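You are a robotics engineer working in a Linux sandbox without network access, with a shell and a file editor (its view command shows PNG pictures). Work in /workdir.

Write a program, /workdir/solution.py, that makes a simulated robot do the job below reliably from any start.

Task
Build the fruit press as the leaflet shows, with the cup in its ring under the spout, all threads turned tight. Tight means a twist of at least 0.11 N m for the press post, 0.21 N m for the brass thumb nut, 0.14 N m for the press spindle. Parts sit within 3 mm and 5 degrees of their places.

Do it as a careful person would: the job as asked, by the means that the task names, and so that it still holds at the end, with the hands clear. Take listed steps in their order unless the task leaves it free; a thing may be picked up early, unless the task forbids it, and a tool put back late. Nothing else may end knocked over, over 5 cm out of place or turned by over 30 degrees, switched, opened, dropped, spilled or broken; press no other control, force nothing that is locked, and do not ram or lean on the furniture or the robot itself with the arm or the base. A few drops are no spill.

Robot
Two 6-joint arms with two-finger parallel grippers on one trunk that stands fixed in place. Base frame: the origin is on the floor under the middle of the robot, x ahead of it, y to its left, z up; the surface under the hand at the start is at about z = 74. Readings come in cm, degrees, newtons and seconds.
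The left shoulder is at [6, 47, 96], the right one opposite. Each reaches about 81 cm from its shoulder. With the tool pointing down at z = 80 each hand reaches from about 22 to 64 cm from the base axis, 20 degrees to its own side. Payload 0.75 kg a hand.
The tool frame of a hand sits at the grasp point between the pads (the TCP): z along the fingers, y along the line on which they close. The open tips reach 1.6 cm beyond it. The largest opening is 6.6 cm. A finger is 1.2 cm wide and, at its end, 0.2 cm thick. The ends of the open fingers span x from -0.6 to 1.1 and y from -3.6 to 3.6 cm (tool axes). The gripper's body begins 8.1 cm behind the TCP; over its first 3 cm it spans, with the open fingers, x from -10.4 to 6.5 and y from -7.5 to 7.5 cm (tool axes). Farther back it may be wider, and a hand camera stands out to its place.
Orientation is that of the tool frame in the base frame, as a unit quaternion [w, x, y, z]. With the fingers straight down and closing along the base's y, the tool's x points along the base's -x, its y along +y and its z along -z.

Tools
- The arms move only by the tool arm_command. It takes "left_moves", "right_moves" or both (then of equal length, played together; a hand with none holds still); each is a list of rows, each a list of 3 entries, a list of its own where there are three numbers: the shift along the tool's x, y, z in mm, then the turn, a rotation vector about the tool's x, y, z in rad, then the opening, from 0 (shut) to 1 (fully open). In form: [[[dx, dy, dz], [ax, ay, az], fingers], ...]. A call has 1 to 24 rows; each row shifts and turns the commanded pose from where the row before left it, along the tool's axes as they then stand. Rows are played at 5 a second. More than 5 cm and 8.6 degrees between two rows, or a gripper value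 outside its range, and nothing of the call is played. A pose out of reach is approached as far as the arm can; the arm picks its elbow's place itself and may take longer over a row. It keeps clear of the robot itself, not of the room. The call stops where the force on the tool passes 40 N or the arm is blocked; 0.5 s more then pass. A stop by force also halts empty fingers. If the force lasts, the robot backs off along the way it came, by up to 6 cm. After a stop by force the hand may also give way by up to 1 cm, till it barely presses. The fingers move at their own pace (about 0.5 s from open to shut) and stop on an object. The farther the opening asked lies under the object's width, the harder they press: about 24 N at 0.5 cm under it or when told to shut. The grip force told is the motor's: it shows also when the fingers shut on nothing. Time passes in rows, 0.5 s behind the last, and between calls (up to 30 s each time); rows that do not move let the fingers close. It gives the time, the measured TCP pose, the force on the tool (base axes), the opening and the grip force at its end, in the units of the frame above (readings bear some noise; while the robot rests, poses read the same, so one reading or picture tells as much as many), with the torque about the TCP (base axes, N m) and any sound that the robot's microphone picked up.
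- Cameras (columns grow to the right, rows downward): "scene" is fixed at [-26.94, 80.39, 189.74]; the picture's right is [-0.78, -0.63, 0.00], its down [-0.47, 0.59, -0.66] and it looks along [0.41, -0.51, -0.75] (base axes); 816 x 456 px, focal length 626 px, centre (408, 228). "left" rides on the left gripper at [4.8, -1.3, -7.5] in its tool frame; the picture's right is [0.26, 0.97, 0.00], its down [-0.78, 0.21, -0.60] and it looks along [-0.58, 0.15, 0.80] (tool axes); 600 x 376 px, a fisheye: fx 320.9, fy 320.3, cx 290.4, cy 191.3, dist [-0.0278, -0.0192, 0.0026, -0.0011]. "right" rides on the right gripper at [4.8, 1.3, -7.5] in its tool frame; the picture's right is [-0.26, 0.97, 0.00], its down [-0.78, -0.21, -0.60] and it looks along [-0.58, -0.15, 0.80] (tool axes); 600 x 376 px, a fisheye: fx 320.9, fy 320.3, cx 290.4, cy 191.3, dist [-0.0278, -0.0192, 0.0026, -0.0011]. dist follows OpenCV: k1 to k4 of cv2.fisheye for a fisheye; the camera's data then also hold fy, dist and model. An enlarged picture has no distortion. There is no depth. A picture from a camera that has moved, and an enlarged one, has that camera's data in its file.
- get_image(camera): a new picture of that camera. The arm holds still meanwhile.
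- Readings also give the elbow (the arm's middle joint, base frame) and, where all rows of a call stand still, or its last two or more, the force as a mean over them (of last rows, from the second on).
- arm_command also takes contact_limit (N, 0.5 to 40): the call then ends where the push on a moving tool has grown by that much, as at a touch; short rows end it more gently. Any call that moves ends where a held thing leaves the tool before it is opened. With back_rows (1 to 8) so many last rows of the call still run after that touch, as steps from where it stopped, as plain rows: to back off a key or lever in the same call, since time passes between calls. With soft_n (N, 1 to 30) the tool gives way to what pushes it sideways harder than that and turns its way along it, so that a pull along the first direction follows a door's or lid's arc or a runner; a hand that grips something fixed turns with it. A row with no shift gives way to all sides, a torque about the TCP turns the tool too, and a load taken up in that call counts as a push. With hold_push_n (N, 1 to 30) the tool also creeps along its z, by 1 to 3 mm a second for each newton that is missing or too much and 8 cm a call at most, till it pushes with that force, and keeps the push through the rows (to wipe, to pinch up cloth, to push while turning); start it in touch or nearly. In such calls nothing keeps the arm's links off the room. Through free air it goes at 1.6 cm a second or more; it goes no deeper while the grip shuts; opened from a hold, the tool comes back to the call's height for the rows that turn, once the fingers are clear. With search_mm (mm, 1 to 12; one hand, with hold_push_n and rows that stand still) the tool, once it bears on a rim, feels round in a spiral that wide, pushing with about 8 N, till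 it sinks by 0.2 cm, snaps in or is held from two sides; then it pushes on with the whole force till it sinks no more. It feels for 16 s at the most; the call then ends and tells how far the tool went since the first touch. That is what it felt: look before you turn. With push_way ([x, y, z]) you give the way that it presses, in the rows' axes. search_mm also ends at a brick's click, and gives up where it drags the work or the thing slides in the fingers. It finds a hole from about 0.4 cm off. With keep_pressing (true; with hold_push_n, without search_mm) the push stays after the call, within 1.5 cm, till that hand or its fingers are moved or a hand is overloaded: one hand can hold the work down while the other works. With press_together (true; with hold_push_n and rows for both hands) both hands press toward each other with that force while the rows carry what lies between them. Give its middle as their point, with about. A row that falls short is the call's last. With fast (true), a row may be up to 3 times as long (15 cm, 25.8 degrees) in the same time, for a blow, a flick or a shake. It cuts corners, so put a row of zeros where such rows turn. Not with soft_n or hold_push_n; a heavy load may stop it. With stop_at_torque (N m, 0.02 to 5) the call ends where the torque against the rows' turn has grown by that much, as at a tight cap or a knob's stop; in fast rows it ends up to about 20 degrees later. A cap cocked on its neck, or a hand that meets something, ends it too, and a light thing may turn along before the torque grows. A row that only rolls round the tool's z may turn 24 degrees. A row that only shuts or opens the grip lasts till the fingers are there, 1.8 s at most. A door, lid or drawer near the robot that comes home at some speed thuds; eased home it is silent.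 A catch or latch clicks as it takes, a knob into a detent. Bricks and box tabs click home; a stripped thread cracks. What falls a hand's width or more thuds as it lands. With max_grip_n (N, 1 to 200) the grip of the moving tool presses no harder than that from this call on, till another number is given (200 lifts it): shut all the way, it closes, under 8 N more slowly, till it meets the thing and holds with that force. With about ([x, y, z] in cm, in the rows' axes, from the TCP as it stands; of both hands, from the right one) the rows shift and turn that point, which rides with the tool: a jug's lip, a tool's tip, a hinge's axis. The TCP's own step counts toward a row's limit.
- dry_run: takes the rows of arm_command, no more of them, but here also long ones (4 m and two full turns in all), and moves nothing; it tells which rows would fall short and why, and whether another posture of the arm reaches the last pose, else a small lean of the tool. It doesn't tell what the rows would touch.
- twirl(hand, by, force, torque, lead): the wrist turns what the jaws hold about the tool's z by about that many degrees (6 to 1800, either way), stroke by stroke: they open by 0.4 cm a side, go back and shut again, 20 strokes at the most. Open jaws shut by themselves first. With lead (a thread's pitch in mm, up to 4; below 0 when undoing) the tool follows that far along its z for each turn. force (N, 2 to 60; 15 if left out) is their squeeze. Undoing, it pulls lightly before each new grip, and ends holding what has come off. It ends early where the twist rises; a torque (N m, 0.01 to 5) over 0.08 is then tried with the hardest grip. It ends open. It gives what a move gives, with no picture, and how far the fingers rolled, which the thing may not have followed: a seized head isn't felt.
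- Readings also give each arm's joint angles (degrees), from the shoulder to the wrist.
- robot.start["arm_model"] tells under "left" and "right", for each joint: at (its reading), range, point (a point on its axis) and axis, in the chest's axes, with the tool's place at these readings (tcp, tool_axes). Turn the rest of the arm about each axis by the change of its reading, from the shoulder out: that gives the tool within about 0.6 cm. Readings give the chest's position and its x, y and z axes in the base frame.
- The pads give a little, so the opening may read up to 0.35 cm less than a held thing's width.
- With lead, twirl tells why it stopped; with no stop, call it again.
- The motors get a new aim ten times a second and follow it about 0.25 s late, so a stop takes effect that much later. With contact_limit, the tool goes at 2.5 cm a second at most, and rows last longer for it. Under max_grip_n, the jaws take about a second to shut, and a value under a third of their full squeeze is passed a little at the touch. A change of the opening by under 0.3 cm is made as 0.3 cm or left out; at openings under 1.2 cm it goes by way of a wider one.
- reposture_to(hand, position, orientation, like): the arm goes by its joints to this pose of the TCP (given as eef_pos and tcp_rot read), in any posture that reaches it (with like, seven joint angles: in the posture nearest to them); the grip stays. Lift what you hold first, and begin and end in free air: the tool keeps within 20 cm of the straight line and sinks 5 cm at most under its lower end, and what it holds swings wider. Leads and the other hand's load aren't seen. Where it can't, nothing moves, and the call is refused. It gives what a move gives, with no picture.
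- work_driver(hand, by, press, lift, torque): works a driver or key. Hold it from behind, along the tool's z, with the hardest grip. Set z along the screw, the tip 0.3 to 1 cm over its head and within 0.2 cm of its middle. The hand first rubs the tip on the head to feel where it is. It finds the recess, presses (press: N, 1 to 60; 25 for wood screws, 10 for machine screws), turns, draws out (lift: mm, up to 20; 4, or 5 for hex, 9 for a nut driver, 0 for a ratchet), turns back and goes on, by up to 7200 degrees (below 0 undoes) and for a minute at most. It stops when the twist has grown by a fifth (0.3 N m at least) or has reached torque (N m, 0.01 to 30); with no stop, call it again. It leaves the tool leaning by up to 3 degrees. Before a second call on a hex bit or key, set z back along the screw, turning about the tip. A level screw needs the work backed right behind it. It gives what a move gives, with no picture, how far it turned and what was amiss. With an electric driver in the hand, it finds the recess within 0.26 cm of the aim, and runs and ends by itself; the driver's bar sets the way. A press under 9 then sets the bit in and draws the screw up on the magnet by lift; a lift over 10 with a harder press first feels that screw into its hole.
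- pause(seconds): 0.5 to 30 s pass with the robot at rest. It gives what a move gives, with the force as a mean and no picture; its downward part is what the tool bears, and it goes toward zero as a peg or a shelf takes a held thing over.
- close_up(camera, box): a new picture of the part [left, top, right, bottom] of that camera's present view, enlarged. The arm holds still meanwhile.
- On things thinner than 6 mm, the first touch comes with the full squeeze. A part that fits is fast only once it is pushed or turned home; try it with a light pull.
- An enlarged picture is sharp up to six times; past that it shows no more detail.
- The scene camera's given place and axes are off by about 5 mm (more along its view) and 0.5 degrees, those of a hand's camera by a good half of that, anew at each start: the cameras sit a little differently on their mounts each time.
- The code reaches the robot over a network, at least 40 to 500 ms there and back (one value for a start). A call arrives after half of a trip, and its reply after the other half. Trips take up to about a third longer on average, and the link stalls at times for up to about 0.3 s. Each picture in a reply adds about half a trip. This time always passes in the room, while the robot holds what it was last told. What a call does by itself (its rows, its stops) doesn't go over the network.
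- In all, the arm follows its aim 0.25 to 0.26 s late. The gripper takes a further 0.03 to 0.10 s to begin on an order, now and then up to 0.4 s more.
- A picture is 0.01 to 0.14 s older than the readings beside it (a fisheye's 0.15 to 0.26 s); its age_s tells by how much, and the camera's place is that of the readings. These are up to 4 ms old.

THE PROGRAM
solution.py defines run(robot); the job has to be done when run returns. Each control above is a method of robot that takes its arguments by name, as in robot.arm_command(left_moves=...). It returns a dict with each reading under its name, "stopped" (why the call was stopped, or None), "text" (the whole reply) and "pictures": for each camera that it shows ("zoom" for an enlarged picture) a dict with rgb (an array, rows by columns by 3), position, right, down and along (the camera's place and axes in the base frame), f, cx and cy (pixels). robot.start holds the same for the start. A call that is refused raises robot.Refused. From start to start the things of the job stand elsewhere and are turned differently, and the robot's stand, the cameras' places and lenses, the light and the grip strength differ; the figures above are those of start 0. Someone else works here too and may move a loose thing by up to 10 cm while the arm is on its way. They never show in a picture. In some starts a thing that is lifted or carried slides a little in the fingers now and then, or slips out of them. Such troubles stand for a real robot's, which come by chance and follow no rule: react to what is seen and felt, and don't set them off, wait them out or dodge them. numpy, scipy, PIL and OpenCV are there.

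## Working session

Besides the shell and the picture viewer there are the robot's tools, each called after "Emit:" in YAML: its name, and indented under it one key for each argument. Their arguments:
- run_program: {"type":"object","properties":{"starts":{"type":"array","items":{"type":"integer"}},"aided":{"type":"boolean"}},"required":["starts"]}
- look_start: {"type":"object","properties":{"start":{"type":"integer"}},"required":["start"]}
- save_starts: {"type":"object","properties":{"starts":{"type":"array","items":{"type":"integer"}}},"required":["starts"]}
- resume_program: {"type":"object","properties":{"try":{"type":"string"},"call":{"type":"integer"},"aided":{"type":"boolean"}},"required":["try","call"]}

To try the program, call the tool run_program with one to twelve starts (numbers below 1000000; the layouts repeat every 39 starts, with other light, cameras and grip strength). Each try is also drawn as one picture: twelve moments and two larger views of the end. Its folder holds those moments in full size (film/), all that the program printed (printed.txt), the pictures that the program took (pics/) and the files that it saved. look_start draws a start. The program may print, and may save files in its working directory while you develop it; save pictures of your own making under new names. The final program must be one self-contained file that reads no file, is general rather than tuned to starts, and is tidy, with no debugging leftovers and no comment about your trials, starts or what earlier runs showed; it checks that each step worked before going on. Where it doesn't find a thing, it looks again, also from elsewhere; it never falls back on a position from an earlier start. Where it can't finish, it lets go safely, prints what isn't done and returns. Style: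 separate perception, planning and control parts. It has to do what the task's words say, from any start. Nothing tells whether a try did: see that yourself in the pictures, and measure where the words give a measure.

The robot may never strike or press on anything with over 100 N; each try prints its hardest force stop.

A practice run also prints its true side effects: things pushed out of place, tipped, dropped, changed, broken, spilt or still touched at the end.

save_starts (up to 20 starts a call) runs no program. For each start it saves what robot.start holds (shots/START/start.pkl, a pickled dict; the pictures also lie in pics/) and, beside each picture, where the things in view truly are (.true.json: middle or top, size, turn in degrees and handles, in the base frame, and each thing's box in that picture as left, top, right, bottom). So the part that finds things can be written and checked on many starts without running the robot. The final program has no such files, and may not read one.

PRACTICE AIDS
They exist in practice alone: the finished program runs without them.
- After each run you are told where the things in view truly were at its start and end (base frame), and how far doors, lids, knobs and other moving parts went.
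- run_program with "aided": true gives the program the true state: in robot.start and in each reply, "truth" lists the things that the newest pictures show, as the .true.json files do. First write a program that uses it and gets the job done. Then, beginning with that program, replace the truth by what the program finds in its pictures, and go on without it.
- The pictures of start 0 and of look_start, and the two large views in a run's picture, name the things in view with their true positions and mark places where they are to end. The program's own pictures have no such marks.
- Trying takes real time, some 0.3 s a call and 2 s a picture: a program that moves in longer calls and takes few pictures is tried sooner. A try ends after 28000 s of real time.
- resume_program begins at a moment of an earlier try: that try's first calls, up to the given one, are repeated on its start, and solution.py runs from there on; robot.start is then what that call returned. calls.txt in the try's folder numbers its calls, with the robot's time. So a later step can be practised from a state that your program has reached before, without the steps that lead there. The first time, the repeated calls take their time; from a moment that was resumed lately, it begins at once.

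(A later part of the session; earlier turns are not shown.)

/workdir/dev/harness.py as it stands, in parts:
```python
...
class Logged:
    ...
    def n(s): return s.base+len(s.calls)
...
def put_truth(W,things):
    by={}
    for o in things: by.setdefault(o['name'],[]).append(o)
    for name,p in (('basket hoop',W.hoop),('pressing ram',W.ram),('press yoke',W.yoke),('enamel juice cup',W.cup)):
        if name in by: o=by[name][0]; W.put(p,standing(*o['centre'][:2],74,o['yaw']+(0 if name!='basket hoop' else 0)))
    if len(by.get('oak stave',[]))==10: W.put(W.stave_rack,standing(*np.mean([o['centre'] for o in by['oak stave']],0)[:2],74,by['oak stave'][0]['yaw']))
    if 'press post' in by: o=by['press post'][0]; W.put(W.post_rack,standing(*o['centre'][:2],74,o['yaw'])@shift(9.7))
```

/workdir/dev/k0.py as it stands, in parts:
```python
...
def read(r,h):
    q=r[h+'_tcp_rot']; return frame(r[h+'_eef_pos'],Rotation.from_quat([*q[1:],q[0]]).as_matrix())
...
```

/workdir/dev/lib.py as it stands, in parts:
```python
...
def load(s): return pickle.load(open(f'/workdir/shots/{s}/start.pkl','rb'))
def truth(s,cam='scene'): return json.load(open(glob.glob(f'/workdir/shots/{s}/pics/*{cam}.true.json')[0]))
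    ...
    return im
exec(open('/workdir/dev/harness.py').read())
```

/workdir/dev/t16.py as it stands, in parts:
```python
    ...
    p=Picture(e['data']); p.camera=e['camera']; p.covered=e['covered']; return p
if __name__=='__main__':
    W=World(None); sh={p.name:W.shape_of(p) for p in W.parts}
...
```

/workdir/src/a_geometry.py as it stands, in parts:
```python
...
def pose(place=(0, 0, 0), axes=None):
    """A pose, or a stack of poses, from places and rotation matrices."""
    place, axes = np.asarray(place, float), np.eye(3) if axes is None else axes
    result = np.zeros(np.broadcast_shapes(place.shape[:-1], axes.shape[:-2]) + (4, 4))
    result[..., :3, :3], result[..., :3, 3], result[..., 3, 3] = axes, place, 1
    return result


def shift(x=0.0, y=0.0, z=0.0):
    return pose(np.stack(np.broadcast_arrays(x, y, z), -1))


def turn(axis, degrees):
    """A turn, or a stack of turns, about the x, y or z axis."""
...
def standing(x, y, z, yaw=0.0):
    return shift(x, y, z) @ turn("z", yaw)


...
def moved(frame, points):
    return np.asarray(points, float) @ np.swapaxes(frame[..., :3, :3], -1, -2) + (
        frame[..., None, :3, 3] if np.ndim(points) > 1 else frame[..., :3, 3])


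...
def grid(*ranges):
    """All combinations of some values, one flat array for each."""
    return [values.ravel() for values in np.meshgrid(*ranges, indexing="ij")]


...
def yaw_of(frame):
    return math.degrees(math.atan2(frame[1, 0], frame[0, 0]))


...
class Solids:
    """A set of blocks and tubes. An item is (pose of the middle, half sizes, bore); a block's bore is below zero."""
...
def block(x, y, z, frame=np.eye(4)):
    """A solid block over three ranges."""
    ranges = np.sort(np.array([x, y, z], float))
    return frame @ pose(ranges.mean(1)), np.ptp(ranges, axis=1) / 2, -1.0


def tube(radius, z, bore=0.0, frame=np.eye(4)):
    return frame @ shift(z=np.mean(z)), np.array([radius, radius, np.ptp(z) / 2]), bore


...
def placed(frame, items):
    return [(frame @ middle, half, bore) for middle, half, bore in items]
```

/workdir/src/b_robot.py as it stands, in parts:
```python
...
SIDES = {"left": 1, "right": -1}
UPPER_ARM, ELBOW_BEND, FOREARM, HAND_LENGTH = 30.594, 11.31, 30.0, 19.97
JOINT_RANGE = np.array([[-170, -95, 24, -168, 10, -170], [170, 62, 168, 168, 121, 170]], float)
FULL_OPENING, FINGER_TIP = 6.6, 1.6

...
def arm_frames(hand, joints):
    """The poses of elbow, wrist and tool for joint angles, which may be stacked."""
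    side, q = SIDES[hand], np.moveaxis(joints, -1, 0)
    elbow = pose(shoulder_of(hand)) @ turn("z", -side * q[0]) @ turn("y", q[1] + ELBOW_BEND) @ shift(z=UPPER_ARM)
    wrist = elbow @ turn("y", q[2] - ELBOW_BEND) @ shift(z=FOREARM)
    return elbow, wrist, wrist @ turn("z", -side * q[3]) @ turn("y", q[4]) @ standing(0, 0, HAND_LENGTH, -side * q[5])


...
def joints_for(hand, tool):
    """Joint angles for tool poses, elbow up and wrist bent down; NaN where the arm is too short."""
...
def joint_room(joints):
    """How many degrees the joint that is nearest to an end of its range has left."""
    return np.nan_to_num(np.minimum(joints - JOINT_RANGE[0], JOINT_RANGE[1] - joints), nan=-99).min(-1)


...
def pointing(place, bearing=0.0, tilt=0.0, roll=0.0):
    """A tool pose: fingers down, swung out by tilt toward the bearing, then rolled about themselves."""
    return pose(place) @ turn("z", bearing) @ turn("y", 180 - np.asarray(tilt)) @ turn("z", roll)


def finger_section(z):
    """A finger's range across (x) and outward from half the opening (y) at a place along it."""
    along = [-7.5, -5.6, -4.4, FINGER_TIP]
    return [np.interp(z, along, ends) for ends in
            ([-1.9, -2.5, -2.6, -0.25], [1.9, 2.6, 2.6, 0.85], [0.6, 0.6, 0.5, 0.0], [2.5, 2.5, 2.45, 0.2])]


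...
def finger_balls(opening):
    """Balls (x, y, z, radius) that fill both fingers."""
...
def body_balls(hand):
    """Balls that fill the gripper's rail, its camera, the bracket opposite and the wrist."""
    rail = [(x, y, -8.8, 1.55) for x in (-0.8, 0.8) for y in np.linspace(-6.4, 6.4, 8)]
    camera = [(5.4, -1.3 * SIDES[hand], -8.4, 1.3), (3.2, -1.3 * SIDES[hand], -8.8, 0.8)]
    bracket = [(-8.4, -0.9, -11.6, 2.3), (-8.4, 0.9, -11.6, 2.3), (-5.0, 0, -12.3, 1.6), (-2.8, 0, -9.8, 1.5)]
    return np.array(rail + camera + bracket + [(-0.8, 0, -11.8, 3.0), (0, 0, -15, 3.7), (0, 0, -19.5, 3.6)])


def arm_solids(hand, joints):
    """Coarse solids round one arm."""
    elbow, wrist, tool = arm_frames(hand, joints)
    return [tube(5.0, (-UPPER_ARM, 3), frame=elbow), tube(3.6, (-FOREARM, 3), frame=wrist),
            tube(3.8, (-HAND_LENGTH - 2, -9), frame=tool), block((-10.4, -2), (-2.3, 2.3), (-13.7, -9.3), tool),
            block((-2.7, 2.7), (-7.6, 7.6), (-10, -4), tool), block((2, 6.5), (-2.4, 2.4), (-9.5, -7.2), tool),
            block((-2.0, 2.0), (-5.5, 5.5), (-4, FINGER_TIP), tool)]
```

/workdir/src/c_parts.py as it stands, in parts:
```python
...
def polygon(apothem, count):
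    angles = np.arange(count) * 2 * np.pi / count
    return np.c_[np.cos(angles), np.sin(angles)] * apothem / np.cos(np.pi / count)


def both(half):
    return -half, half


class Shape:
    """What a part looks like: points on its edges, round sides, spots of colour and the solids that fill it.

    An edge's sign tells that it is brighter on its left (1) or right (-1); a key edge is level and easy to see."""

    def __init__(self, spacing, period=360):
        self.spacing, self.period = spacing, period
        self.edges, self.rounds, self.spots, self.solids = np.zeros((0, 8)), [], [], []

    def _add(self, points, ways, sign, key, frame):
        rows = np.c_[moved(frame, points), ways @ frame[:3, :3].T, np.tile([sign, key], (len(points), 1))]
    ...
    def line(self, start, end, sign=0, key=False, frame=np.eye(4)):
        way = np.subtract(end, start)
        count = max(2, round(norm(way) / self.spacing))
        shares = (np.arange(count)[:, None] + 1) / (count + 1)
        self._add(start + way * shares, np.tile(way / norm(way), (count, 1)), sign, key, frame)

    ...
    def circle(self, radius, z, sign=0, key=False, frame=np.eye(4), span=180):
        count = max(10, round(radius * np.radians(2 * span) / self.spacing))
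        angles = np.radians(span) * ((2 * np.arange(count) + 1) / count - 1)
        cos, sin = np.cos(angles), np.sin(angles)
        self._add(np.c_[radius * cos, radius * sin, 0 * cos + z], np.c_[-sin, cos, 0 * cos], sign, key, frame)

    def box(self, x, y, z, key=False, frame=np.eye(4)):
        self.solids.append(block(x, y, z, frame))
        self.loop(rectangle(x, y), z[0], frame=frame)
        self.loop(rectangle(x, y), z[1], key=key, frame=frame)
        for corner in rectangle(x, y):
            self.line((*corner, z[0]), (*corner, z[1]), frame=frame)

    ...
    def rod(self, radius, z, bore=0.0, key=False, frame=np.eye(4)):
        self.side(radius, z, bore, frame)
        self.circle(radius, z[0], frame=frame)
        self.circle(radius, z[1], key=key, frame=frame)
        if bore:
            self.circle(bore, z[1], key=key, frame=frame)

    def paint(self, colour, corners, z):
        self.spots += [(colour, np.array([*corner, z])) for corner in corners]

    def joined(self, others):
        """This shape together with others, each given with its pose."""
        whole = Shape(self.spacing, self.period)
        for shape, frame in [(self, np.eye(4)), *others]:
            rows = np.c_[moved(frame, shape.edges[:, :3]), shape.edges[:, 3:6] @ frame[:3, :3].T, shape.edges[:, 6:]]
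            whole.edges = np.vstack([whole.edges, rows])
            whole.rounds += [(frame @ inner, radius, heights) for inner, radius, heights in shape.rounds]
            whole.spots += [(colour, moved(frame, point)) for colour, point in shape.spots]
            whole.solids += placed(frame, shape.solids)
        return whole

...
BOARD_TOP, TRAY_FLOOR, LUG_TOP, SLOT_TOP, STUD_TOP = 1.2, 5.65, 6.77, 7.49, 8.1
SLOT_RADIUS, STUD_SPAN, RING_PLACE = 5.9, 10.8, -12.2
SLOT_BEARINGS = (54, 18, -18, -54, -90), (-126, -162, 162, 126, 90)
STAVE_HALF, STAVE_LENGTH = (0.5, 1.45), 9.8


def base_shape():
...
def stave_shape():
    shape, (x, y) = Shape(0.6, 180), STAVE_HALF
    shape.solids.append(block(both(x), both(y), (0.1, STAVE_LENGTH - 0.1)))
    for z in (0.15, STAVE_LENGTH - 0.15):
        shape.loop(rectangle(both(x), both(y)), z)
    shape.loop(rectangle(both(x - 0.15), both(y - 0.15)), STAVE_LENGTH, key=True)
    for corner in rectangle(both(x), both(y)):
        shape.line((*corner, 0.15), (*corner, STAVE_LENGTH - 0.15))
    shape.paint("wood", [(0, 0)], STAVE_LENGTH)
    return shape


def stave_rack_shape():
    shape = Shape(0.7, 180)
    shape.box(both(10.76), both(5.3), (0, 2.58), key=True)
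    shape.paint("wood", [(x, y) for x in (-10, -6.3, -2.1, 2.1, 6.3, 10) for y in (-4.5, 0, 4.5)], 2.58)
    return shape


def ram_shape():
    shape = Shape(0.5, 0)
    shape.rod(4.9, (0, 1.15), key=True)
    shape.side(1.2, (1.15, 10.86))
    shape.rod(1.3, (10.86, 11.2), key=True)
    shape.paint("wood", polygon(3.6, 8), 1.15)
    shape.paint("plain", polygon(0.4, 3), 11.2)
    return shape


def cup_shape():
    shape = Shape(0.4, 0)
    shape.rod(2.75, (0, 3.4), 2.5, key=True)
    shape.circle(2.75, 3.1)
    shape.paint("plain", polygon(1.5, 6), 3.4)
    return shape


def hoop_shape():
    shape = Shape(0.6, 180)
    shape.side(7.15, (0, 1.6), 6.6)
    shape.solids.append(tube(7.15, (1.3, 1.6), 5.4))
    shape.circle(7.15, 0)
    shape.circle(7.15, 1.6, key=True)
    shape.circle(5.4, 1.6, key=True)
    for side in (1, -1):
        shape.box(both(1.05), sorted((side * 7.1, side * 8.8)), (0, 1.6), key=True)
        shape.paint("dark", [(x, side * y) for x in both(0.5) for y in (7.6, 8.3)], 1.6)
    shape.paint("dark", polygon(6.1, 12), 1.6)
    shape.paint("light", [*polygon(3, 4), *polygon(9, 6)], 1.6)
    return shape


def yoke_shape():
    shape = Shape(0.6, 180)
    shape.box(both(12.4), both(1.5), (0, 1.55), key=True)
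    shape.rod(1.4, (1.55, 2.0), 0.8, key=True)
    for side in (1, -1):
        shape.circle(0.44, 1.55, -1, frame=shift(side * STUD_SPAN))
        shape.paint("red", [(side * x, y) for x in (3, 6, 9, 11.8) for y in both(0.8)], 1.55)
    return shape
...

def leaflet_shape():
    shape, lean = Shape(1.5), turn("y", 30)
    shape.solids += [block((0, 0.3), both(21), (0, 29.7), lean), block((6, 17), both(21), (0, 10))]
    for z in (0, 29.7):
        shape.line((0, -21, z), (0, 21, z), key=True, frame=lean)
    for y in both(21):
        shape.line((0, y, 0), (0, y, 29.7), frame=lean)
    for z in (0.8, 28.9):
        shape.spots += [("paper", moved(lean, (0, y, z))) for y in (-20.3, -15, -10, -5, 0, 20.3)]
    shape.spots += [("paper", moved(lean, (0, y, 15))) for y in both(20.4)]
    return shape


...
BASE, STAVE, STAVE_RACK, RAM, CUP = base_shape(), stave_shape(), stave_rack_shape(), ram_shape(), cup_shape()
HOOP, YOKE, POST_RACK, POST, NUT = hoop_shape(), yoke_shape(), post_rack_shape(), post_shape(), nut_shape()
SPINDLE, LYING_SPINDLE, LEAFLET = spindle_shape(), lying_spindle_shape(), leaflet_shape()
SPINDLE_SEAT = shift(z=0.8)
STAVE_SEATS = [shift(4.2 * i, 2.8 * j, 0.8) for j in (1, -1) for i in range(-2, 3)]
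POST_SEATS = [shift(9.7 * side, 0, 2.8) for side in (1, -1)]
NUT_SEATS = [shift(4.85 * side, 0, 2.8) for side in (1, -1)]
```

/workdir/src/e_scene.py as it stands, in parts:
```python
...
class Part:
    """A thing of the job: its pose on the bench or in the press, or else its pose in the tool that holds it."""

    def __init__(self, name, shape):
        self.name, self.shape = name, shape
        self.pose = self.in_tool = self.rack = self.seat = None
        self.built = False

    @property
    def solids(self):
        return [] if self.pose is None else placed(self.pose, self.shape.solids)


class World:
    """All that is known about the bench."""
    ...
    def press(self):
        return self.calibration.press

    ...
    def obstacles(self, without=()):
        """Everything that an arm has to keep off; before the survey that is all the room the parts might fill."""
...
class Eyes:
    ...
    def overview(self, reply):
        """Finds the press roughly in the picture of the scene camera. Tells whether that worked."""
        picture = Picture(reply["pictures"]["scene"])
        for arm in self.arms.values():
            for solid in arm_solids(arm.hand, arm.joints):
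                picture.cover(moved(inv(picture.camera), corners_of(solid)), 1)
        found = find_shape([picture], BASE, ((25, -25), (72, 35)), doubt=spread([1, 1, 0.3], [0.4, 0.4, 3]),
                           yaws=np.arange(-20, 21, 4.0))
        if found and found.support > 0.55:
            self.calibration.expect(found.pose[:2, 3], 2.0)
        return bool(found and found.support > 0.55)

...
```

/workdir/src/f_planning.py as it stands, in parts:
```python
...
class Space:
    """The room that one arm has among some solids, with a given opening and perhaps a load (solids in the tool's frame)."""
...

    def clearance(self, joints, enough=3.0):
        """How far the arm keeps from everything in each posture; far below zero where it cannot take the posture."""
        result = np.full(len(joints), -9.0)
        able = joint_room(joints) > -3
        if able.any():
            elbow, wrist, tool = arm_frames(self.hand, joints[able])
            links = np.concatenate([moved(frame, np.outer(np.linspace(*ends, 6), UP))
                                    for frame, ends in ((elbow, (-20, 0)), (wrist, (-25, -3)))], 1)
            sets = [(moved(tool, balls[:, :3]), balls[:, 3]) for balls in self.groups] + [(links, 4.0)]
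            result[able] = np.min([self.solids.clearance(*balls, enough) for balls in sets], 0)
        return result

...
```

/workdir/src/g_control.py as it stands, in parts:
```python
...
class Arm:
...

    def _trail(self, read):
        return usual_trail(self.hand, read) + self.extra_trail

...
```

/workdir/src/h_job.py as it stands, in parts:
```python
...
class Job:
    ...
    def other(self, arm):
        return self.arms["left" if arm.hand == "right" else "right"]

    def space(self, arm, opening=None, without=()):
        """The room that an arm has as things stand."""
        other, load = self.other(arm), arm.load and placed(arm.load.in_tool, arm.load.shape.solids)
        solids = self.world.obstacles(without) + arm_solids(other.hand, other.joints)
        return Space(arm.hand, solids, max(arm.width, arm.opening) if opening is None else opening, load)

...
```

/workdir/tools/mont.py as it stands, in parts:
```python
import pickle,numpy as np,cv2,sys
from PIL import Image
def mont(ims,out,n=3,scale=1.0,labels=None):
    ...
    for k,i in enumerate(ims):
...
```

View /tmp/a.png

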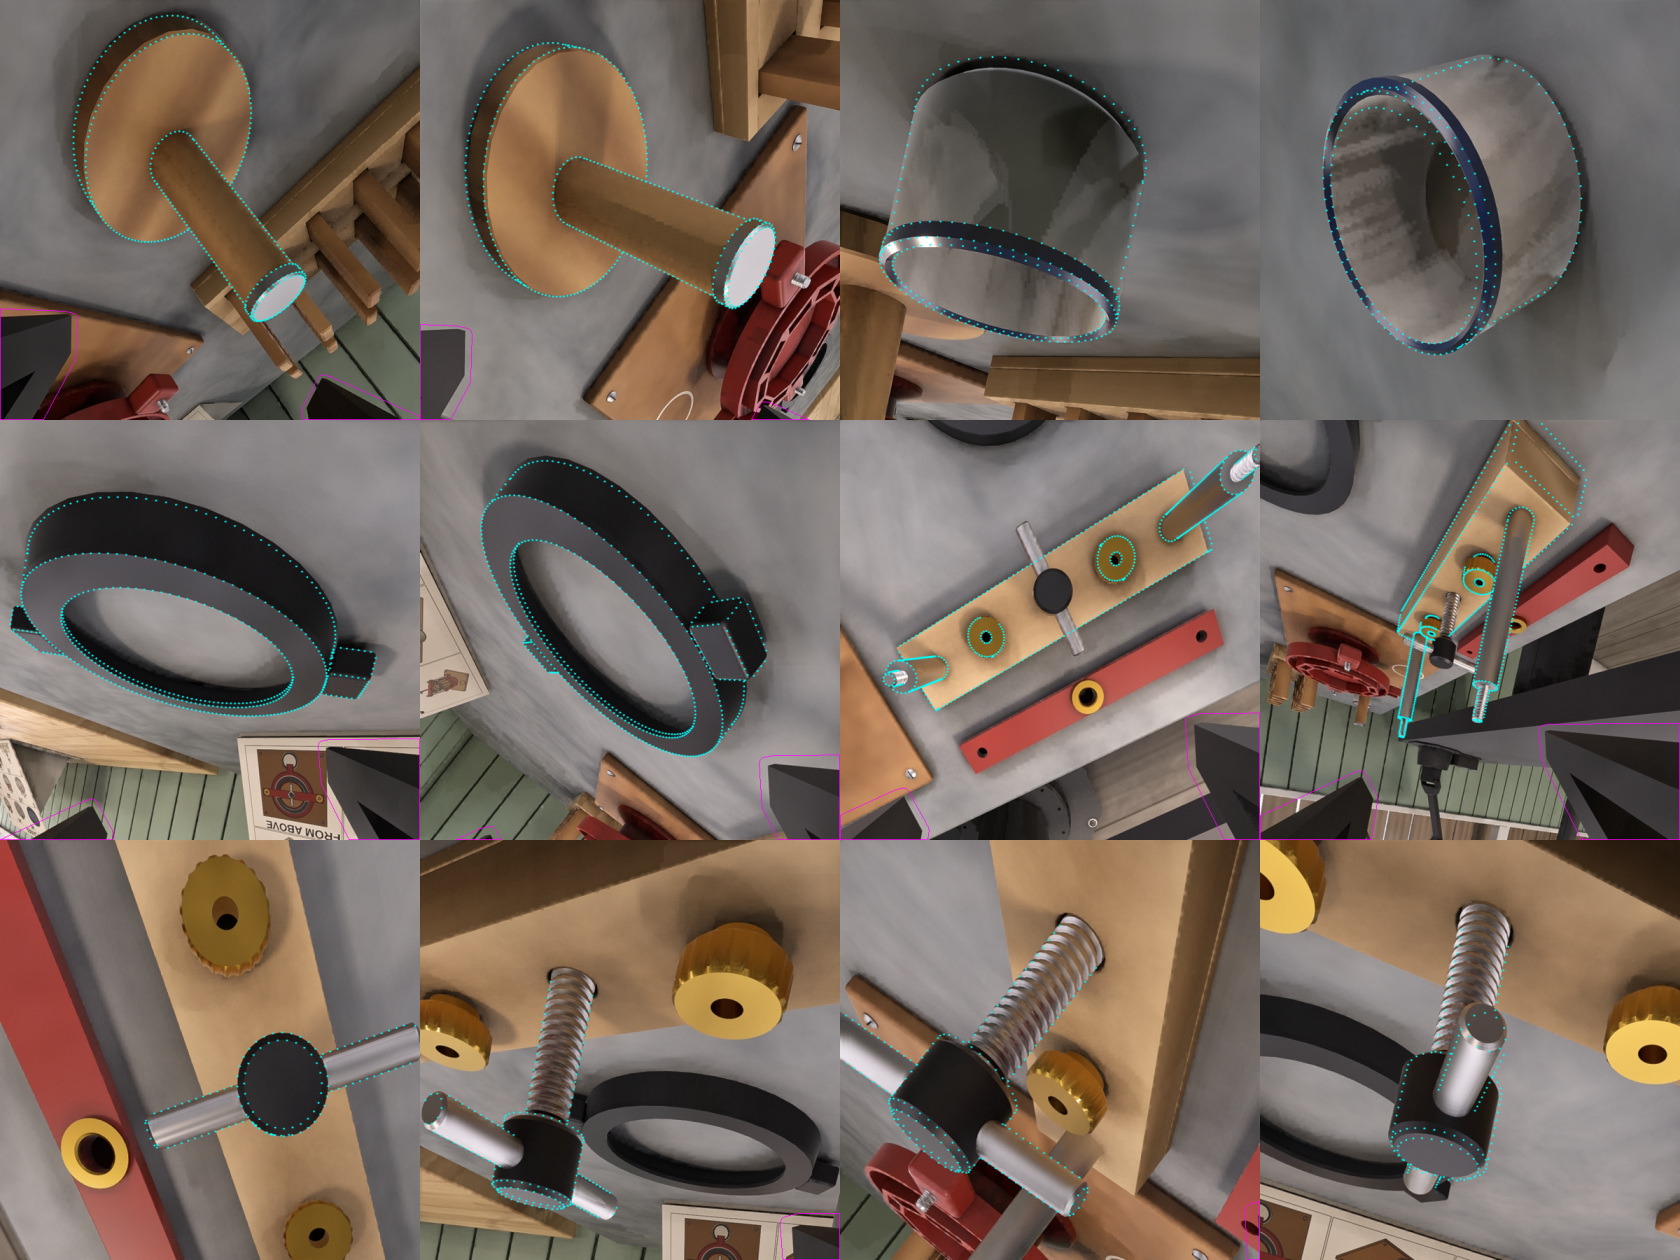

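```bash
cd /workdir && python - <<'EOF'
p='src/c_parts.py'; s=open(p).read()
a=s.index("def ram_shape():"); b=s.index("def leaflet_shape():")
s=s[:a]+'''def ram_shape():
    shape = Shape(0.5, 0)
    shape.rod(4.88, (0, 1.3), key=True)
    shape.side(1.39, (1.3, 10.6))
    shape.circle(1.39, 1.3)
    shape.side(1.5, (10.6, 11.2))
    shape.circle(1.5, 10.6)
    shape.circle(1.42, 11.2, key=True)
    shape.paint("wood", polygon(3.6, 8), 1.3)
    shape.paint("plain", polygon(0.4, 3), 11.2)
    return shape


def cup_shape():
    shape = Shape(0.4, 0)
    shape.side(2.68, (0, 3.1), 2.5)
    shape.circle(2.68, 0.05)
    shape.rod(2.78, (3.11, 3.4), 2.5, key=True)
    shape.solids.append(tube(2.68, (0, 0.2)))
    shape.paint("plain", polygon(1.5, 6), 3.4)
    return shape


def hoop_shape():
    shape = Shape(0.6, 180)
    shape.side(7.09, (0, 1.6), 6.75)
    shape.solids.append(tube(7.09, (1.3, 1.6), 5.56))
    shape.circle(7.09, 0)
    shape.circle(7.09, 1.6, key=True)
    shape.circle(5.56, 1.6, key=True)
    for side in (1, -1):
        shape.box(both(1.15), sorted((side * 7.0, side * 8.8)), (0.35, 1.55), key=True)
        shape.paint("dark", [(x, side * y) for x in both(0.5) for y in (7.6, 8.3)], 1.6)
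    shape.paint("dark", polygon(6.1, 12), 1.6)
    shape.paint("light", [*polygon(3, 4), *polygon(9, 6)], 1.6)
    return shape


def yoke_shape():
    shape = Shape(0.6, 180)
    shape.box(both(12.4), both(1.5), (0, YOKE_HEIGHT), key=True)
    shape.rod(1.4, (YOKE_HEIGHT, BUSH_TOP), 0.75, key=True)
    for side in (1, -1):
        shape.circle(0.44, YOKE_HEIGHT, -1, frame=shift(side * STUD_SPAN))
        shape.paint("red", [(side * x, y) for x in (3, 6, 9, 11.8) for y in both(0.8)], YOKE_HEIGHT)
    return shape


def post_rack_shape():
    shape = Shape(0.6, 180)
    shape.box(both(12.9), both(2.8), (0, 2.8), key=True)
    shape.paint("wood", [(x, y) for x in (-12.1, -8.3, -2.5, 2.5, 8.3, 12.1) for y in both(1.9)], 2.8)
    return shape


def post_shape():
    shape = Shape(0.5, 0)
    shape.rod(0.9, (0, POST_SHOULDER))
    shape.side(0.38, (POST_SHOULDER, POST_LENGTH - 0.1))
    shape.circle(0.3, POST_LENGTH)
    return shape


def nut_shape():
    shape = Shape(0.35, 0)
    shape.rod(0.92, (0, 0.4))
    shape.side(1.5, (0.45, 1.45), 0.44)
    shape.circle(1.41, 1.5, key=True)
    shape.circle(0.44, 1.5, key=True)
    shape.paint("wood", polygon(0.8, 3), 1.5)
    return shape


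LYING = shift(-5, 0, 0.7) @ turn("y", 85) @ turn("z", 90)


def spindle_shape():
    shape = Shape(0.4, 180)
    shape.side(0.68, (0, 6.6))
    shape.circle(0.6, 0)
    shape.rod(1.3, (6.6, 8.65))
    shape.circle(1.1, 8.8)
    for side in (1, -1):
        shape.side(0.5, (1.3, 4.15), frame=shift(z=BAR_HEIGHT) @ turn("y", side * 90))
        shape.circle(0.4, 4.2, frame=shift(z=BAR_HEIGHT) @ turn("y", side * 90))
    return shape


def lying_spindle_shape():
    shape = Shape(0.4).joined([(spindle_shape(), LYING)])
    for side in (1, -1):
        shape.line((side * 0.68, 0, 0), (side * 0.68, 0, 6.6), key=2, frame=LYING)
        shape.line((side * 1.3, 0, 6.6), (side * 1.3, 0, 8.8), key=2, frame=LYING)
        for z in (BAR_HEIGHT - 0.5, BAR_HEIGHT + 0.5):
            shape.line((side * 1.3, 0, z), (side * 4.2, 0, z), key=2, frame=LYING)
    shape.spots += [("dark", moved(LYING, (x, 0, z))) for x in both(0.5) for z in (7.2, 8.2)]
    shape.spots += [("plain", moved(LYING, point)) for point in ((0, 0, 1), (0, 0, 4), (3, 0, 7.7), (-3, 0, 7.7))]
    return shape


'''+s[b:]
s=s.replace("STAVE_HALF, STAVE_LENGTH = (0.5, 1.45), 9.8\n","STAVE_HALF, STAVE_LENGTH = (0.5, 1.45), 9.8\nPOST_SHOULDER, POST_LENGTH, YOKE_HEIGHT, BUSH_TOP, BAR_HEIGHT = 11.2, 13.8, 1.55, 2.0, 7.75\n")
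s=s.replace("shift(9.7 * side","shift(10.5 * side").replace("shift(4.85 * side","shift(5.6 * side")
open(p,'w').write(s)
p='dev/harness.py'; s=open(p).read(); s=s.replace("@shift(9.7)","@shift(10.5)"); open(p,'w').write(s)
EOF
cat > dev/t17.py <<'EOF'
exec(open('/workdir/dev/lib.py').read())
print([j['range'] for j in load(0)['arm_model']['left']['joints']] if 'joints' in load(0)['arm_model']['left'] else load(0)['arm_model']['left'])
B=pickle.load(open('dev/bases.pkl','rb')); LAY={}
for s in range(39):
    T={}
    for cam in ('scene','left','right'):
        for o in truth(s,cam)['things']: T[o['name'],tuple(o['centre'])]=o
    LAY[s]=list(T.values()); n=[o['name'] for o in LAY[s]]
    print(s,B[s][:2,3].round(1),round(yaw_of(B[s]),1),n.count('oak stave'),[k for k in ('basket hoop','pressing ram','press yoke','enamel juice cup','press post','brass thumb nut') if k not in n],end=' | ')
pickle.dump(LAY,open('dev/layouts.pkl','wb'))
EOF
export OMP_NUM_THREADS=1 OPENBLAS_NUM_THREADS=1; python dev/t17.py
```

```text
{'at': [19.67, -0.72, 0.0, 88.46, -0.08, 93.17, 19.61], 'range': [[-175.0, 175.0], [-104.0, 70.0], [0.0, 0.0], [2.0, 178.0], [-175.0, 175.0], [-105.0, 126.0], [-175.0, 175.0]], 'point': [[6.0, 47.0, -4.8], [6.0, 47.0, 0.0], [6.0, 47.0, 0.0], [11.25, 45.12, 30.07], [30.07, 38.4, 30.86], [39.48, 35.03, 31.26], [39.33, 35.1, 20.78]], 'axis': [[0.0, 0.0, -1.0], [0.3365, 0.9417, 0.0], [0.0, 0.0, 0.0], [0.3365, 0.9417, 0.0], [-0.9409, 0.3363, -0.0394], [0.3365, 0.9417, 0.0014], [0.0144, -0.0066, 0.9999]], 'slides': [False, False, False, False, False, False, False], 'tcp': [39.2, 35.17, 11.28], 'tool_axes': [[-0.9999, 0.0002, 0.0136], [0.0002, 1.0, 0.0066], [-0.0136, 0.0066, -0.9999]]}
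0 [40.8 10.4] -0.5 10 [] | 1 [47.1  5.3] 0.2 10 [] | 2 [46.   3.5] -0.2 10 [] | 3 [41.3 -1.1] 0.5 10 [] | 4 [40.8  0.6] -0.2 10 [] | 5 [50.2 -0.9] 0.1 10 [] | 6 [45.2  0.3] 0.2 10 [] | 7 [39.7  1. ] 0.6 10 [] | 8 [50.2  3.9] 0.4 10 [] | 9 [51.6  0.2] -0.5 10 [] | 10 [45.8 17.2] 0.4 10 [] | 11 [56.1  6.6] 0.2 10 [] | 12 [46.1  9.5] -0.6 10 [] | 13 [47.   4.6] -0.3 10 [] | 14 [54.8  5.8] -0.2 10 [] | 15 [46.5  9.1] -0.2 10 [] | 16 [51.5 11. ] -0.5 10 [] | 17 [56.4  9.6] 0.0 10 [] | 18 [45.9  5.5] 0.7 10 [] | 19 [52.5 -5.1] 0.2 10 [] | 20 [45.7  7.2] 0.1 10 [] | 21 [51.7  5.2] -0.1 10 [] | 22 [56.2 -4.8] 0.1 10 [] | 23 [45.7  5.1] 0.3 10 [] | 24 [53.9 10.6] 0.2 10 [] | 25 [45.4 10.4] -0.1 10 [] | 26 [50.2 11.8] 2.8 10 [] | 27 [42.2 -0.1] -0.0 10 [] | 28 [52.7  0.4] -0.3 10 [] | 29 [44.2  8.9] 0.0 10 [] | 30 [51.  14.6] -2.1 10 [] | 31 [55.9  8.4] -0.5 10 [] | 32 [41.1 -3. ] -0.7 10 [] | 33 [51.6 16.1] 0.1 10 [] | 34 [40.1 15.1] 0.1 10 [] | 35 [41.2  7.1] -0.3 10 [] | 36 [41.1  4.4] -0.6 10 [] | 37 [45.7 10.1] -0.5 10 [] | 38 [57. 14.] 0.3 10 [] | 
```

```bash
cd /workdir && python - <<'EOF'
p='src/b_robot.py'; s=open(p).read()
s=s.replace("FULL_OPENING, FINGER_TIP = 6.6, 1.6","FULL_OPENING, FINGER_TIP, PAD_MIDDLE = 6.6, 1.6, 0.3")
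s=s.replace('''def finger_section(z):''','''def pinching(place, bearing, tilt, depth):
    """A tool pose like pointing, with the place between the pads at some depth from their tips."""
    return pointing(place, bearing, tilt) @ shift(-PAD_MIDDLE, 0, np.subtract(depth, FINGER_TIP))


def finger_section(z):''')
a=s.index("def arm_solids")
s=s[:a]+'''def hand_solids(opening, wider=0.0):
    """Solids round a hand, in its tool's frame, whose fingers may open wider."""
    solids = [tube(3.8, (-HAND_LENGTH - 2, -9)), block((-10.4, -2), (-2.3, 2.3), (-13.7, -9.3)),
              block((-2.0, 2.0), (-7.6, 7.6), (-10, -7.3)), block((2, 6.5), (-2.4, 2.4), (-9.5, -7.2))]
    for near, far in itertools.pairwise((FINGER_TIP, 0.8, -0.2, -1.5, -3, -7.3)):
        left, right, _, outer = finger_section(max(far, -4.4))
        solids += [block((left, right), (sign * opening / 2, sign * ((opening + wider) / 2 + outer)), (far, near))
                   for sign in (1, -1)]
    return solids


def arm_solids(hand, joints, opening):
    elbow, wrist, tool = arm_frames(hand, joints)
    return [tube(5.0, (-UPPER_ARM, 3), frame=elbow), tube(3.6, (-FOREARM, 3), frame=wrist), *placed(tool, hand_solids(opening))]


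'''
open(p,'w').write(s)
for p in ('src/e_scene.py','src/h_job.py'):
    s=open(p).read(); s=s.replace("arm_solids(other.hand, other.joints)","other.solids").replace("arm_solids(arm.hand, arm.joints)","arm.solids"); open(p,'w').write(s)
p='src/g_control.py'; s=open(p).read()
s=s.replace('''    def _trail(self, read):''','''    @property
    def solids(self):
        return arm_solids(self.hand, self.joints, self.width)

    def _trail(self, read):''')
open(p,'w').write(s)

p='src/c_parts.py'; s=open(p).read()
s=s.replace('''class Shape:
    """What a part looks like: points on its edges, round sides, spots of colour and the solids that fill it.
''','''Grip = namedtuple("Grip", "tool width cost")
ALL_TILTS, TOP_TILTS = np.arange(-130, 131, 10), np.arange(-70, 71, 10)


class Shape:
    """What a part is like: points on its edges, round sides, spots of colour, the solids that fill it and its grips.
''')
s=s.replace('''        self.edges, self.rounds, self.spots, self.solids = np.zeros((0, 8)), [], [], []
''','''        self.edges, self.rounds, self.spots, self.solids, self.grips = np.zeros((0, 8)), [], [], [], []
        self.symmetries = turn("z", np.arange(0, 360, period or 10))
''')
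s=s.replace('''    def joined(self, others):''','''    def grip(self, width, place, bearings, tilts, depth, cost=0.0):
        """Grips across a width at a place, as far as the hand keeps clear of the rest of the part."""
        tools = pinching(place, *grid(bearings, tilts), depth)
        balls = np.vstack([finger_balls(width + 0.6), body_balls("left"), body_balls("right")])
        rooms = [Solids(self.solids).clearance(moved(tools @ shift(z=-back), balls[:, :3]), balls[:, 3], 1) for back in (0, 1, 3)]
        self.grips += [Grip(tool, width, cost) for tool in tools[np.min(rooms, 0) > 0.18]]

    def joined(self, others):''')
s=s.replace('''    shape.paint("wood", [(0, 0)], STAVE_LENGTH)
''','''    shape.paint("wood", [(0, 0)], STAVE_LENGTH)
    for aside in (-0.5, 0, 0.5):
        shape.grip(2 * x, (0, aside, STAVE_LENGTH - 1.1), [90], TOP_TILTS, 0.8, abs(aside) / 2)
    shape.grip(2 * y, (0, 0, STAVE_LENGTH - 1.0), [0], TOP_TILTS, 0.7, 0.8)
    shape.grip(2 * y, (0, 0, STAVE_LENGTH - 3.0), [0], ALL_TILTS, 0.3, 1.5)
    shape.grip(2 * x, (0, 0, STAVE_LENGTH - 3.0), [90], ALL_TILTS, 0.8, 1.0)
    upside_down = shift(z=STAVE_LENGTH) @ turn("x", 180)
    shape.symmetries = np.concatenate([shape.symmetries, upside_down @ shape.symmetries])
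''')
s=s.replace('''    shape.paint("plain", polygon(0.4, 3), 11.2)
''','''    shape.paint("plain", polygon(0.4, 3), 11.2)
    shape.grip(2.9, (0, 0, 10.3), [0], TOP_TILTS, 0.8)
    shape.grip(2.8, (0, 0, 6.5), [0], ALL_TILTS, 0.7, 0.5)
''')
s=s.replace('''    shape.paint("plain", polygon(1.5, 6), 3.4)
''','''    shape.paint("plain", polygon(1.5, 6), 3.4)
    shape.grip(5.45, (0, 0, 2.2), [0], TOP_TILTS, 0.8)
''')
s=s.replace('''    shape.paint("light", [*polygon(3, 4), *polygon(9, 6)], 1.6)
''','''    shape.paint("light", [*polygon(3, 4), *polygon(9, 6)], 1.6)
    for bearing in range(-72, 73, 36):
        shape.grip(1.53, moved(turn("z", bearing), (6.32, 0, 1.0)), [bearing + 90], TOP_TILTS, 0.5)
''')
s=s.replace('''        shape.paint("red", [(side * x, y) for x in (3, 6, 9, 11.8) for y in both(0.8)], YOKE_HEIGHT)
''','''        shape.paint("red", [(side * x, y) for x in (3, 6, 9, 11.8) for y in both(0.8)], YOKE_HEIGHT)
    for x in (-4.5, -2.5, 0, 2.5, 4.5):
        shape.grip(3.0, (x, 0, 0.9), [0], TOP_TILTS, 0.5, abs(x) / 2.5)
''')
s=s.replace('''    shape.circle(0.3, POST_LENGTH)
''','''    shape.circle(0.3, POST_LENGTH)
    shape.grip(1.8, (0, 0, 10.3), [0], ALL_TILTS, 0.6)
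    shape.grip(1.8, (0, 0, 6.0), [0], ALL_TILTS, 0.6, 0.3)
''')
s=s.replace('''    shape.paint("wood", polygon(0.8, 3), 1.5)
''','''    shape.paint("wood", polygon(0.8, 3), 1.5)
    shape.grip(3.0, (0, 0, 1.05), [0], TOP_TILTS, 0.5)
''')
s=s.replace('''        shape.circle(0.4, 4.2, frame=shift(z=BAR_HEIGHT) @ turn("y", side * 90))
''','''        shape.circle(0.4, 4.2, frame=shift(z=BAR_HEIGHT) @ turn("y", side * 90))
    shape.grip(2.6, (0, 0, BAR_HEIGHT), np.arange(-30, 31, 15), TOP_TILTS, 0.6)
    shape.grip(1.4, (0, 0, 4.2), np.arange(0, 180, 30), ALL_TILTS, 0.45, 1.0)
''')
open(p,'w').write(s)

p='src/f_planning.py'; s=open(p).read()
s=s.replace('''    def clearance(self, joints, enough=3.0):
        """How far the arm keeps from everything in each posture; far below zero where it cannot take the posture."""
''','''    def clearance(self, joints, enough=3.0):
        """How far the arm keeps from everything in each posture; far below zero where it cannot take the posture."""
''')
s+='''

def posture_cost(joints):
    """Grows as a joint nears an end of its range, and is endless where there is no room left to correct."""
    room = joint_room(joints)
    return np.where(room < 3, np.inf, ((13 - room).clip(0) / 6) ** 2)


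def opening_for(width, gap):
    return min(FULL_OPENING, width + 2 * gap)


def grip_costs(hand, solids, grips, frames, away, gap):
    """The cost of each grip on a part in each of some poses: the open hand comes and goes along its fingers, the
    part along a shift that leads away."""
    tools = frames @ np.array([grip.tool for grip in grips])[:, None]
    widths, costs = (np.array([grip[k] for grip in grips])[:, None] for k in (1, 2))
    postures = [joints_for(hand, tools @ shift(z=-back)) for back in (0, 2, 5)]
    ends = [postures[0], postures[2], joints_for(hand, pose(away) @ tools)]
    costs = costs + np.max([posture_cost(joints) for joints in ends], 0) + 1.2 * (1 + tools[..., 2, 2])
    costs[np.ptp(ends, axis=0).max(-1) > 60] = np.inf
    for width in np.unique(widths):
        space, clear = Space(hand, solids, opening_for(width, gap)), np.full(costs.shape, 0.6)
        for joints in postures:
            chosen = np.isfinite(costs) & (widths == width) & (clear > 0.05)
            clear[chosen] = np.minimum(clear[chosen], space.clearance(joints[chosen], 0.6))
        costs += np.where(clear > 0.05, ((0.6 - clear) / 0.4) ** 2, np.inf)
    return costs
'''
open(p,'w').write(s)
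EOF
cat > dev/t18.py <<'EOF'
t0=__import__('time').time()
exec(open('/workdir/dev/lib.py').read())
print('load',time.time()-t0,{k:len(v.grips) for k,v in dict(STAVE=STAVE,RAM=RAM,CUP=CUP,HOOP=HOOP,YOKE=YOKE,POST=POST,NUT=NUT,SPINDLE=SPINDLE).items()})
B=pickle.load(open('dev/bases.pkl','rb')); LAY=pickle.load(open('dev/layouts.pkl','rb'))
class Cal: pass
def world(s):
    c=Cal(); c.press=standing(*B[s][:2,3],74); W=World(c); put_truth(W,LAY[s]); W.surveyed=True; W.leaflet.pose=c.press@shift(60,0,-50); return W
def rate(W,parts,seat,lift,hover):
    sh=parts[0].shape; out={}
    for h in SIDES:
        src=grip_costs(h,W.obstacles(parts if len(parts)==1 else ()),sh.grips,np.concatenate([p.pose@sh.symmetries for p in parts]),(0,0,lift),0.55).min(1)
        dst=grip_costs(h,W.obstacles(parts),sh.grips,W.press@seat@(sh.symmetries if sh is not SPINDLE else turn('z',np.arange(0,360,20))),hover,0.25).min(1)
        out[h]=(src.min(),dst.min(),(src+dst).min())
    d=min(out,key=lambda h:out[h][2]); c=out[d][2]
    if c<6: return d[0]+'%.0f'%c
    a=min(out,key=lambda h:out[h][0]); b=min(out,key=lambda h:out[h][1]); return '[%s%.0f|%s%.0f>%s%.0f]'%(d[0],c,a[0],out[a][0],b[0],out[b][1])
if __name__=='__main__':
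  for s in sorted(range(39),key=lambda s:(round(B[s][0,3]/5),B[s][1,3])):
    W=world(s); r=[]; todo=list(W.staves)
    for b in sum(SLOT_BEARINGS,()):
        seat=turn('z',b)@shift(SLOT_RADIUS,0,TRAY_FLOOR); r.append(rate(W,todo,seat,2.5,(0,0,3))); p=todo.pop(0); p.pose=W.press@seat
    r.append('/')
    for p,seat,lift,hover in ((W.hoop,shift(z=14.15),1.5,(0,0,2.5)),(W.ram,shift(z=5.65),1.5,(0,0,11)),(W.posts[1],shift(0,10.8,6.77+1.3),2.5,(0,0,1)),(W.posts[0],shift(0,-10.8,6.77+1.3),2.5,(0,0,1)),(W.yoke,standing(0,0,17.97,90),1.5,(0,0,3.6)),
        (W.nuts[1],shift(0,10.8,20.5),1.5,(0,0,1)),(W.nuts[0],shift(0,-10.8,20.5),1.5,(0,0,1)),(W.spindle,shift(z=19.9),2.5,(0,0,1)),(W.cup,shift(-12.2,0,1.2),1.5,(-4,0,.3))):
        if p is W.spindle: p.pose=W.post_rack.pose@SPINDLE_SEAT@turn('z',90)
        r.append(p.name[0].upper()+rate(W,[p],seat,lift,hover)); p.pose=W.press@seat
    print(s,B[s][:2,3].round(0),' '.join(r),flush=True)
print(time.time()-t0)
EOF
export OMP_NUM_THREADS=1 OPENBLAS_NUM_THREADS=1; python dev/t18.py
```

```text
load 0.22020459175109863 {'STAVE': 114, 'RAM': 38, 'CUP': 15, 'HOOP': 34, 'YOKE': 59, 'POST': 54, 'NUT': 15, 'SPINDLE': 149}
32 [41. -3.] l0 l0 [linf|l0>r0] [linf|l0>r0] [linf|l0>r0] l0 l0 l0 l0 l0 / Hr1 Rl0 Pr0 Pr0 Y[linf|linf>r0] Nr1 Nr0 Sr0 Cl0
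3 [41. -1.] l0 l0 l5 [linf|l0>r0] l2 l0 l0 l0 l0 l0 / Hr1 Rl0 Pr0 Pr0 Y[linf|linf>r0] Nr1 Nr0 Sr0 Cl3
27 [42. -0.] l0 l0 [linf|l0>r0] [linf|l0>r0] l2 l0 l0 l0 l0 l0 / Hr1 Rl0 Pr1 Pr0 Y[linf|linf>l0] Nr1 Nr0 Sr0 Cl0
4 [41.  1.] l0 l0 l2 [linf|l0>r0] l1 l0 l0 l0 l0 l0 / Hr1 Rl0 Pr1 Pr0 Y[linf|linf>l0] Nr1 Nr0 Sr0 Cl0
7 [40.  1.] l0 l0 l1 [linf|l0>r0] l0 l0 l0 l0 l0 l0 / Hr1 Rl0 Pr1 Pr0 Y[linf|linf>l0] Nr1 Nr0 Sr0 Cl0
36 [41.  4.] l0 l0 l0 [linf|l0>r0] l0 l0 l0 l0 l0 l0 / Hr1 Rl1 Pl1 Pr0 Y[linf|linf>l0] Nr1 Nr0 Sr0 Cl0
35 [41.  7.] l0 l0 l0 [linf|l0>r0] l0 l0 l0 l0 l0 l0 / Hr2 Rl0 Pl0 Pr0 Y[linf|linf>l0] Nr2 Nr0 Sr1 Cl0
0 [41. 10.] l0 l0 l0 l0 l0 l0 l0 l0 l0 l0 / Hr2 Rl0 Pl0 Pr0 Y[linf|linf>l0] Nr3 Nr0 Sr1 Cl0
34 [40. 15.] l0 l0 l0 l0 l0 l0 l0 l0 l0 l0 / Hr5 Rl0 Pl0 Pr0 Y[linf|linf>l0] Nl1 Nr0 Sr1 Cl0
6 [45.  0.] l0 l1 [linf|l0>r0] [linf|l0>r0] l2 l0 l0 l0 l0 l0 / Hr1 Rl0 Pr1 Pr0 Yr1 Nr1 Nr0 Sr0 Cl0
2 [46.  3.] l0 l0 [linf|l0>r0] [linf|l0>r0] l1 l0 l0 l0 l0 l0 / Hr2 Rl0 Pl1 Pr0 Yr2 Nr2 Nr0 Sr1 Cl0
13 [47.  5.] l0 l0 [linf|l0>r0] [linf|l0>r0] l1 l0 l0 l0 l0 l0 / Hr2 Rl0 Pl1 Pr0 Yr2 Nr2 Nr0 Sr1 Cl0
23 [46.  5.] l0 l0 l5 [linf|l0>r0] l0 l0 l0 l0 l0 l0 / Hr2 Rl0 Pl1 Pr0 Yr2 Nr2 Nr0 Sr1 Cl0
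1 [47.  5.] l0 l0 [linf|l0>r0] [linf|l0>r0] l0 l0 l0 l0 l0 l0 / Hr2 Rl0 Pl1 Pr0 Yr2 Nr2 Nr0 Sr1 Cl0
18 [46.  5.] l0 l0 l5 [linf|l0>r0] l0 l0 l0 l0 l0 l0 / Hr2 Rl0 Pl1 Pr0 Yr2 Nr2 Nr0 Sr1 Cl0
20 [46.  7.] l0 l0 l2 [linf|l0>r0] l0 l0 l0 l0 l0 l0 / Hr2 Rl0 Pl0 Pr0 Yr2 Nr3 Nr0 Sr1 Cl0
29 [44.  9.] l0 l0 l0 [linf|l0>r0] l0 l0 l0 l0 l0 l0 / Hr2 Rl0 Pl0 Pr0 Yr2 Nl2 Nr0 Sr1 Cl0
15 [47.  9.] l0 l0 l2 [linf|l0>r0] l0 l0 l0 l0 l0 l0 / Hr2 Rl0 Pl0 Pr0 Yr4 Nl2 Nr0 Sr1 Cl0
12 [46. 10.] l0 l0 l1 [linf|l0>r0] l0 l0 l0 l0 l0 l0 / Hr3 Rl0 Pl0 Pr0 Y[linf|linf>l0] Nl2 Nr0 Sr1 Cl0
37 [46. 10.] l0 l0 l1 [linf|l0>r0] l0 l0 l0 l0 l0 l0 / Hr3 Rl0 Pl0 Pr0 Yr4 Nl3 Nr0 Sr1 Cl0
25 [45. 10.] l0 l0 l0 [linf|l0>r0] l0 l0 l0 l0 l0 l0 / Hr3 Rl0 Pl0 Pr0 Y[linf|r0>l0] Nl4 Nr0 Sr1 Cl0
10 [46. 17.] l0 l0 l0 l0 l0 l0 l0 l0 l0 l0 / H[linf|r0>l1] Rl0 Pl0 Pr0 Y[linf|r1>l0] Nl2 Nr1 Sr2 Cl0
19 [52. -5.] l1 [linf|l0>linf] [linf|l0>r0] [linf|l0>r0] [linf|l0>r0] l1 l1 l2 [l7|l0>r0] l2 / Hr2 Rl1 Pr1 Pr0 Yr1 Nr1 Nr0 Sr0 Cl0
5 [50. -1.] l0 l5 [linf|l0>r0] [linf|l0>r0] [linf|l0>r0] l0 l0 l0 l6 l0 / Hr1 Rl1 Pr1 Pr0 Yr2 Nr1 Nr0 Sr0 Cl0
9 [52.  0.] l0 l3 [linf|l0>r0] [linf|l0>r0] [linf|l0>r0] l0 l0 l0 l6 l0 / Hr2 Rl1 Pr2 Pr0 Yr2 Nr2 Nr0 Sr1 Cl0
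8 [50.  4.] l0 l1 [linf|l0>r1] [linf|l0>r0] l2 l0 l0 l0 l0 l0 / Hr2 Rl0 Pl1 Pr0 Yr4 Nr3 Nr0 Sr1 Cl0
21 [52.  5.] l0 l1 [linf|l0>r2] [linf|l0>r0] l1 l0 l0 l0 l0 l0 / Hr3 Rl1 Pl1 Pr0 Yr5 N[linf|r0>l0] Nr0 Sr1 Cl0
16 [52. 11.] l0 l0 [linf|l0>linf] [linf|l0>r1] l0 l0 l0 l0 l0 l0 / H[linf|r0>l1] Rl0 Pl2 Pr0 Y[linf|r0>l0] N[linf|r0>l0] Nr1 Sr1 Cl0
26 [50. 12.] l0 l0 [linf|l0>linf] [linf|l0>r1] l0 l0 l0 l0 l0 l0 / H[linf|r1>l1] Rl0 Pl1 Pr0 Y[linf|r0>l0] N[linf|r0>l0] Nr1 Sr1 Cl0
30 [51. 15.] l0 l0 [linf|l0>linf] l4 l0 l0 l0 l0 l0 l0 / H[linf|r1>l1] Rl0 Pl1 Pr1 Y[linf|r0>l0] N[linf|r0>l0] Nr1 Sr2 Cl0
33 [52. 16.] l0 l0 [linf|l0>linf] l2 l0 l0 l0 l0 l0 l0 / H[linf|r2>l1] Rl0 Pl0 Pr1 Y[linf|r0>l0] Nl4 Nr1 Sr3 C[linf|linf>l0]
22 [56. -5.] l2 [linf|l0>linf] [linf|l0>r1] [linf|l0>r0] [linf|l0>r0] l2 l2 [linf|l0>r0] [linf|l0>r1] [linf|l0>l6] / Hr2 Rl1 Pr1 Pr0 Yr4 Nr2 Nr0 Sr1 Cl1
28 [53.  0.] l0 l5 [linf|l0>r1] [linf|l0>r0] [linf|l0>r0] l1 l0 l0 l5 l0 / Hr2 Rl1 Pr2 Pr0 Yr4 Nr2 Nr0 Sr1 Cl0
14 [55.  6.] l0 l3 [linf|l0>linf] [linf|l0>r1] l2 l0 l0 l0 l0 l0 / H[linf|r1>l1] Rl0 P[linf|r0>l0] Pr0 Y[linf|r0>l0] N[linf|r0>l0] Nr1 Sr1 Cl0
11 [56.  7.] l0 l4 [linf|l0>linf] [linf|l0>r1] l2 l0 l0 l0 l0 l0 / H[linf|r2>l1] Rl0 Pl4 Pr0 Y[linf|r0>l0] N[linf|r0>l0] Nr1 Sr1 Cl2
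31 [56.  8.] l0 l3 [linf|l0>linf] [linf|l0>r2] l1 l0 l0 l0 l0 l0 / H[linf|linf>l1] Rl0 Pl1 Pr0 Y[linf|r0>l0] N[linf|r0>l0] Nr1 Sr1 Cl0
17 [56. 10.] l0 l2 [linf|l0>linf] [linf|l0>r3] l1 l0 l0 l0 l0 l0 / H[linf|r1>l1] Rl0 Pl1 Pr1 Yl3 N[linf|r0>l0] Nr1 Sr2 Cl0
24 [54. 11.] l0 l1 [linf|l0>linf] [linf|l0>r2] l0 l0 l0 l0 l0 l0 / H[linf|r1>l1] Rl0 Pl1 Pr0 Y[linf|r0>l0] N[linf|r0>l0] Nr1 Sr1 C[linf|linf>l0]
38 [57. 14.] l0 l2 [linf|l0>linf] [linf|l0>linf] l0 l0 l0 l0 l0 l0 / H[linf|linf>l1] Rl0 Pl0 Pr1 Y[l8|r0>l0] Nl4 Nr1 S[linf|r0>l0] C[linf|linf>l0]
68.58130025863647
```

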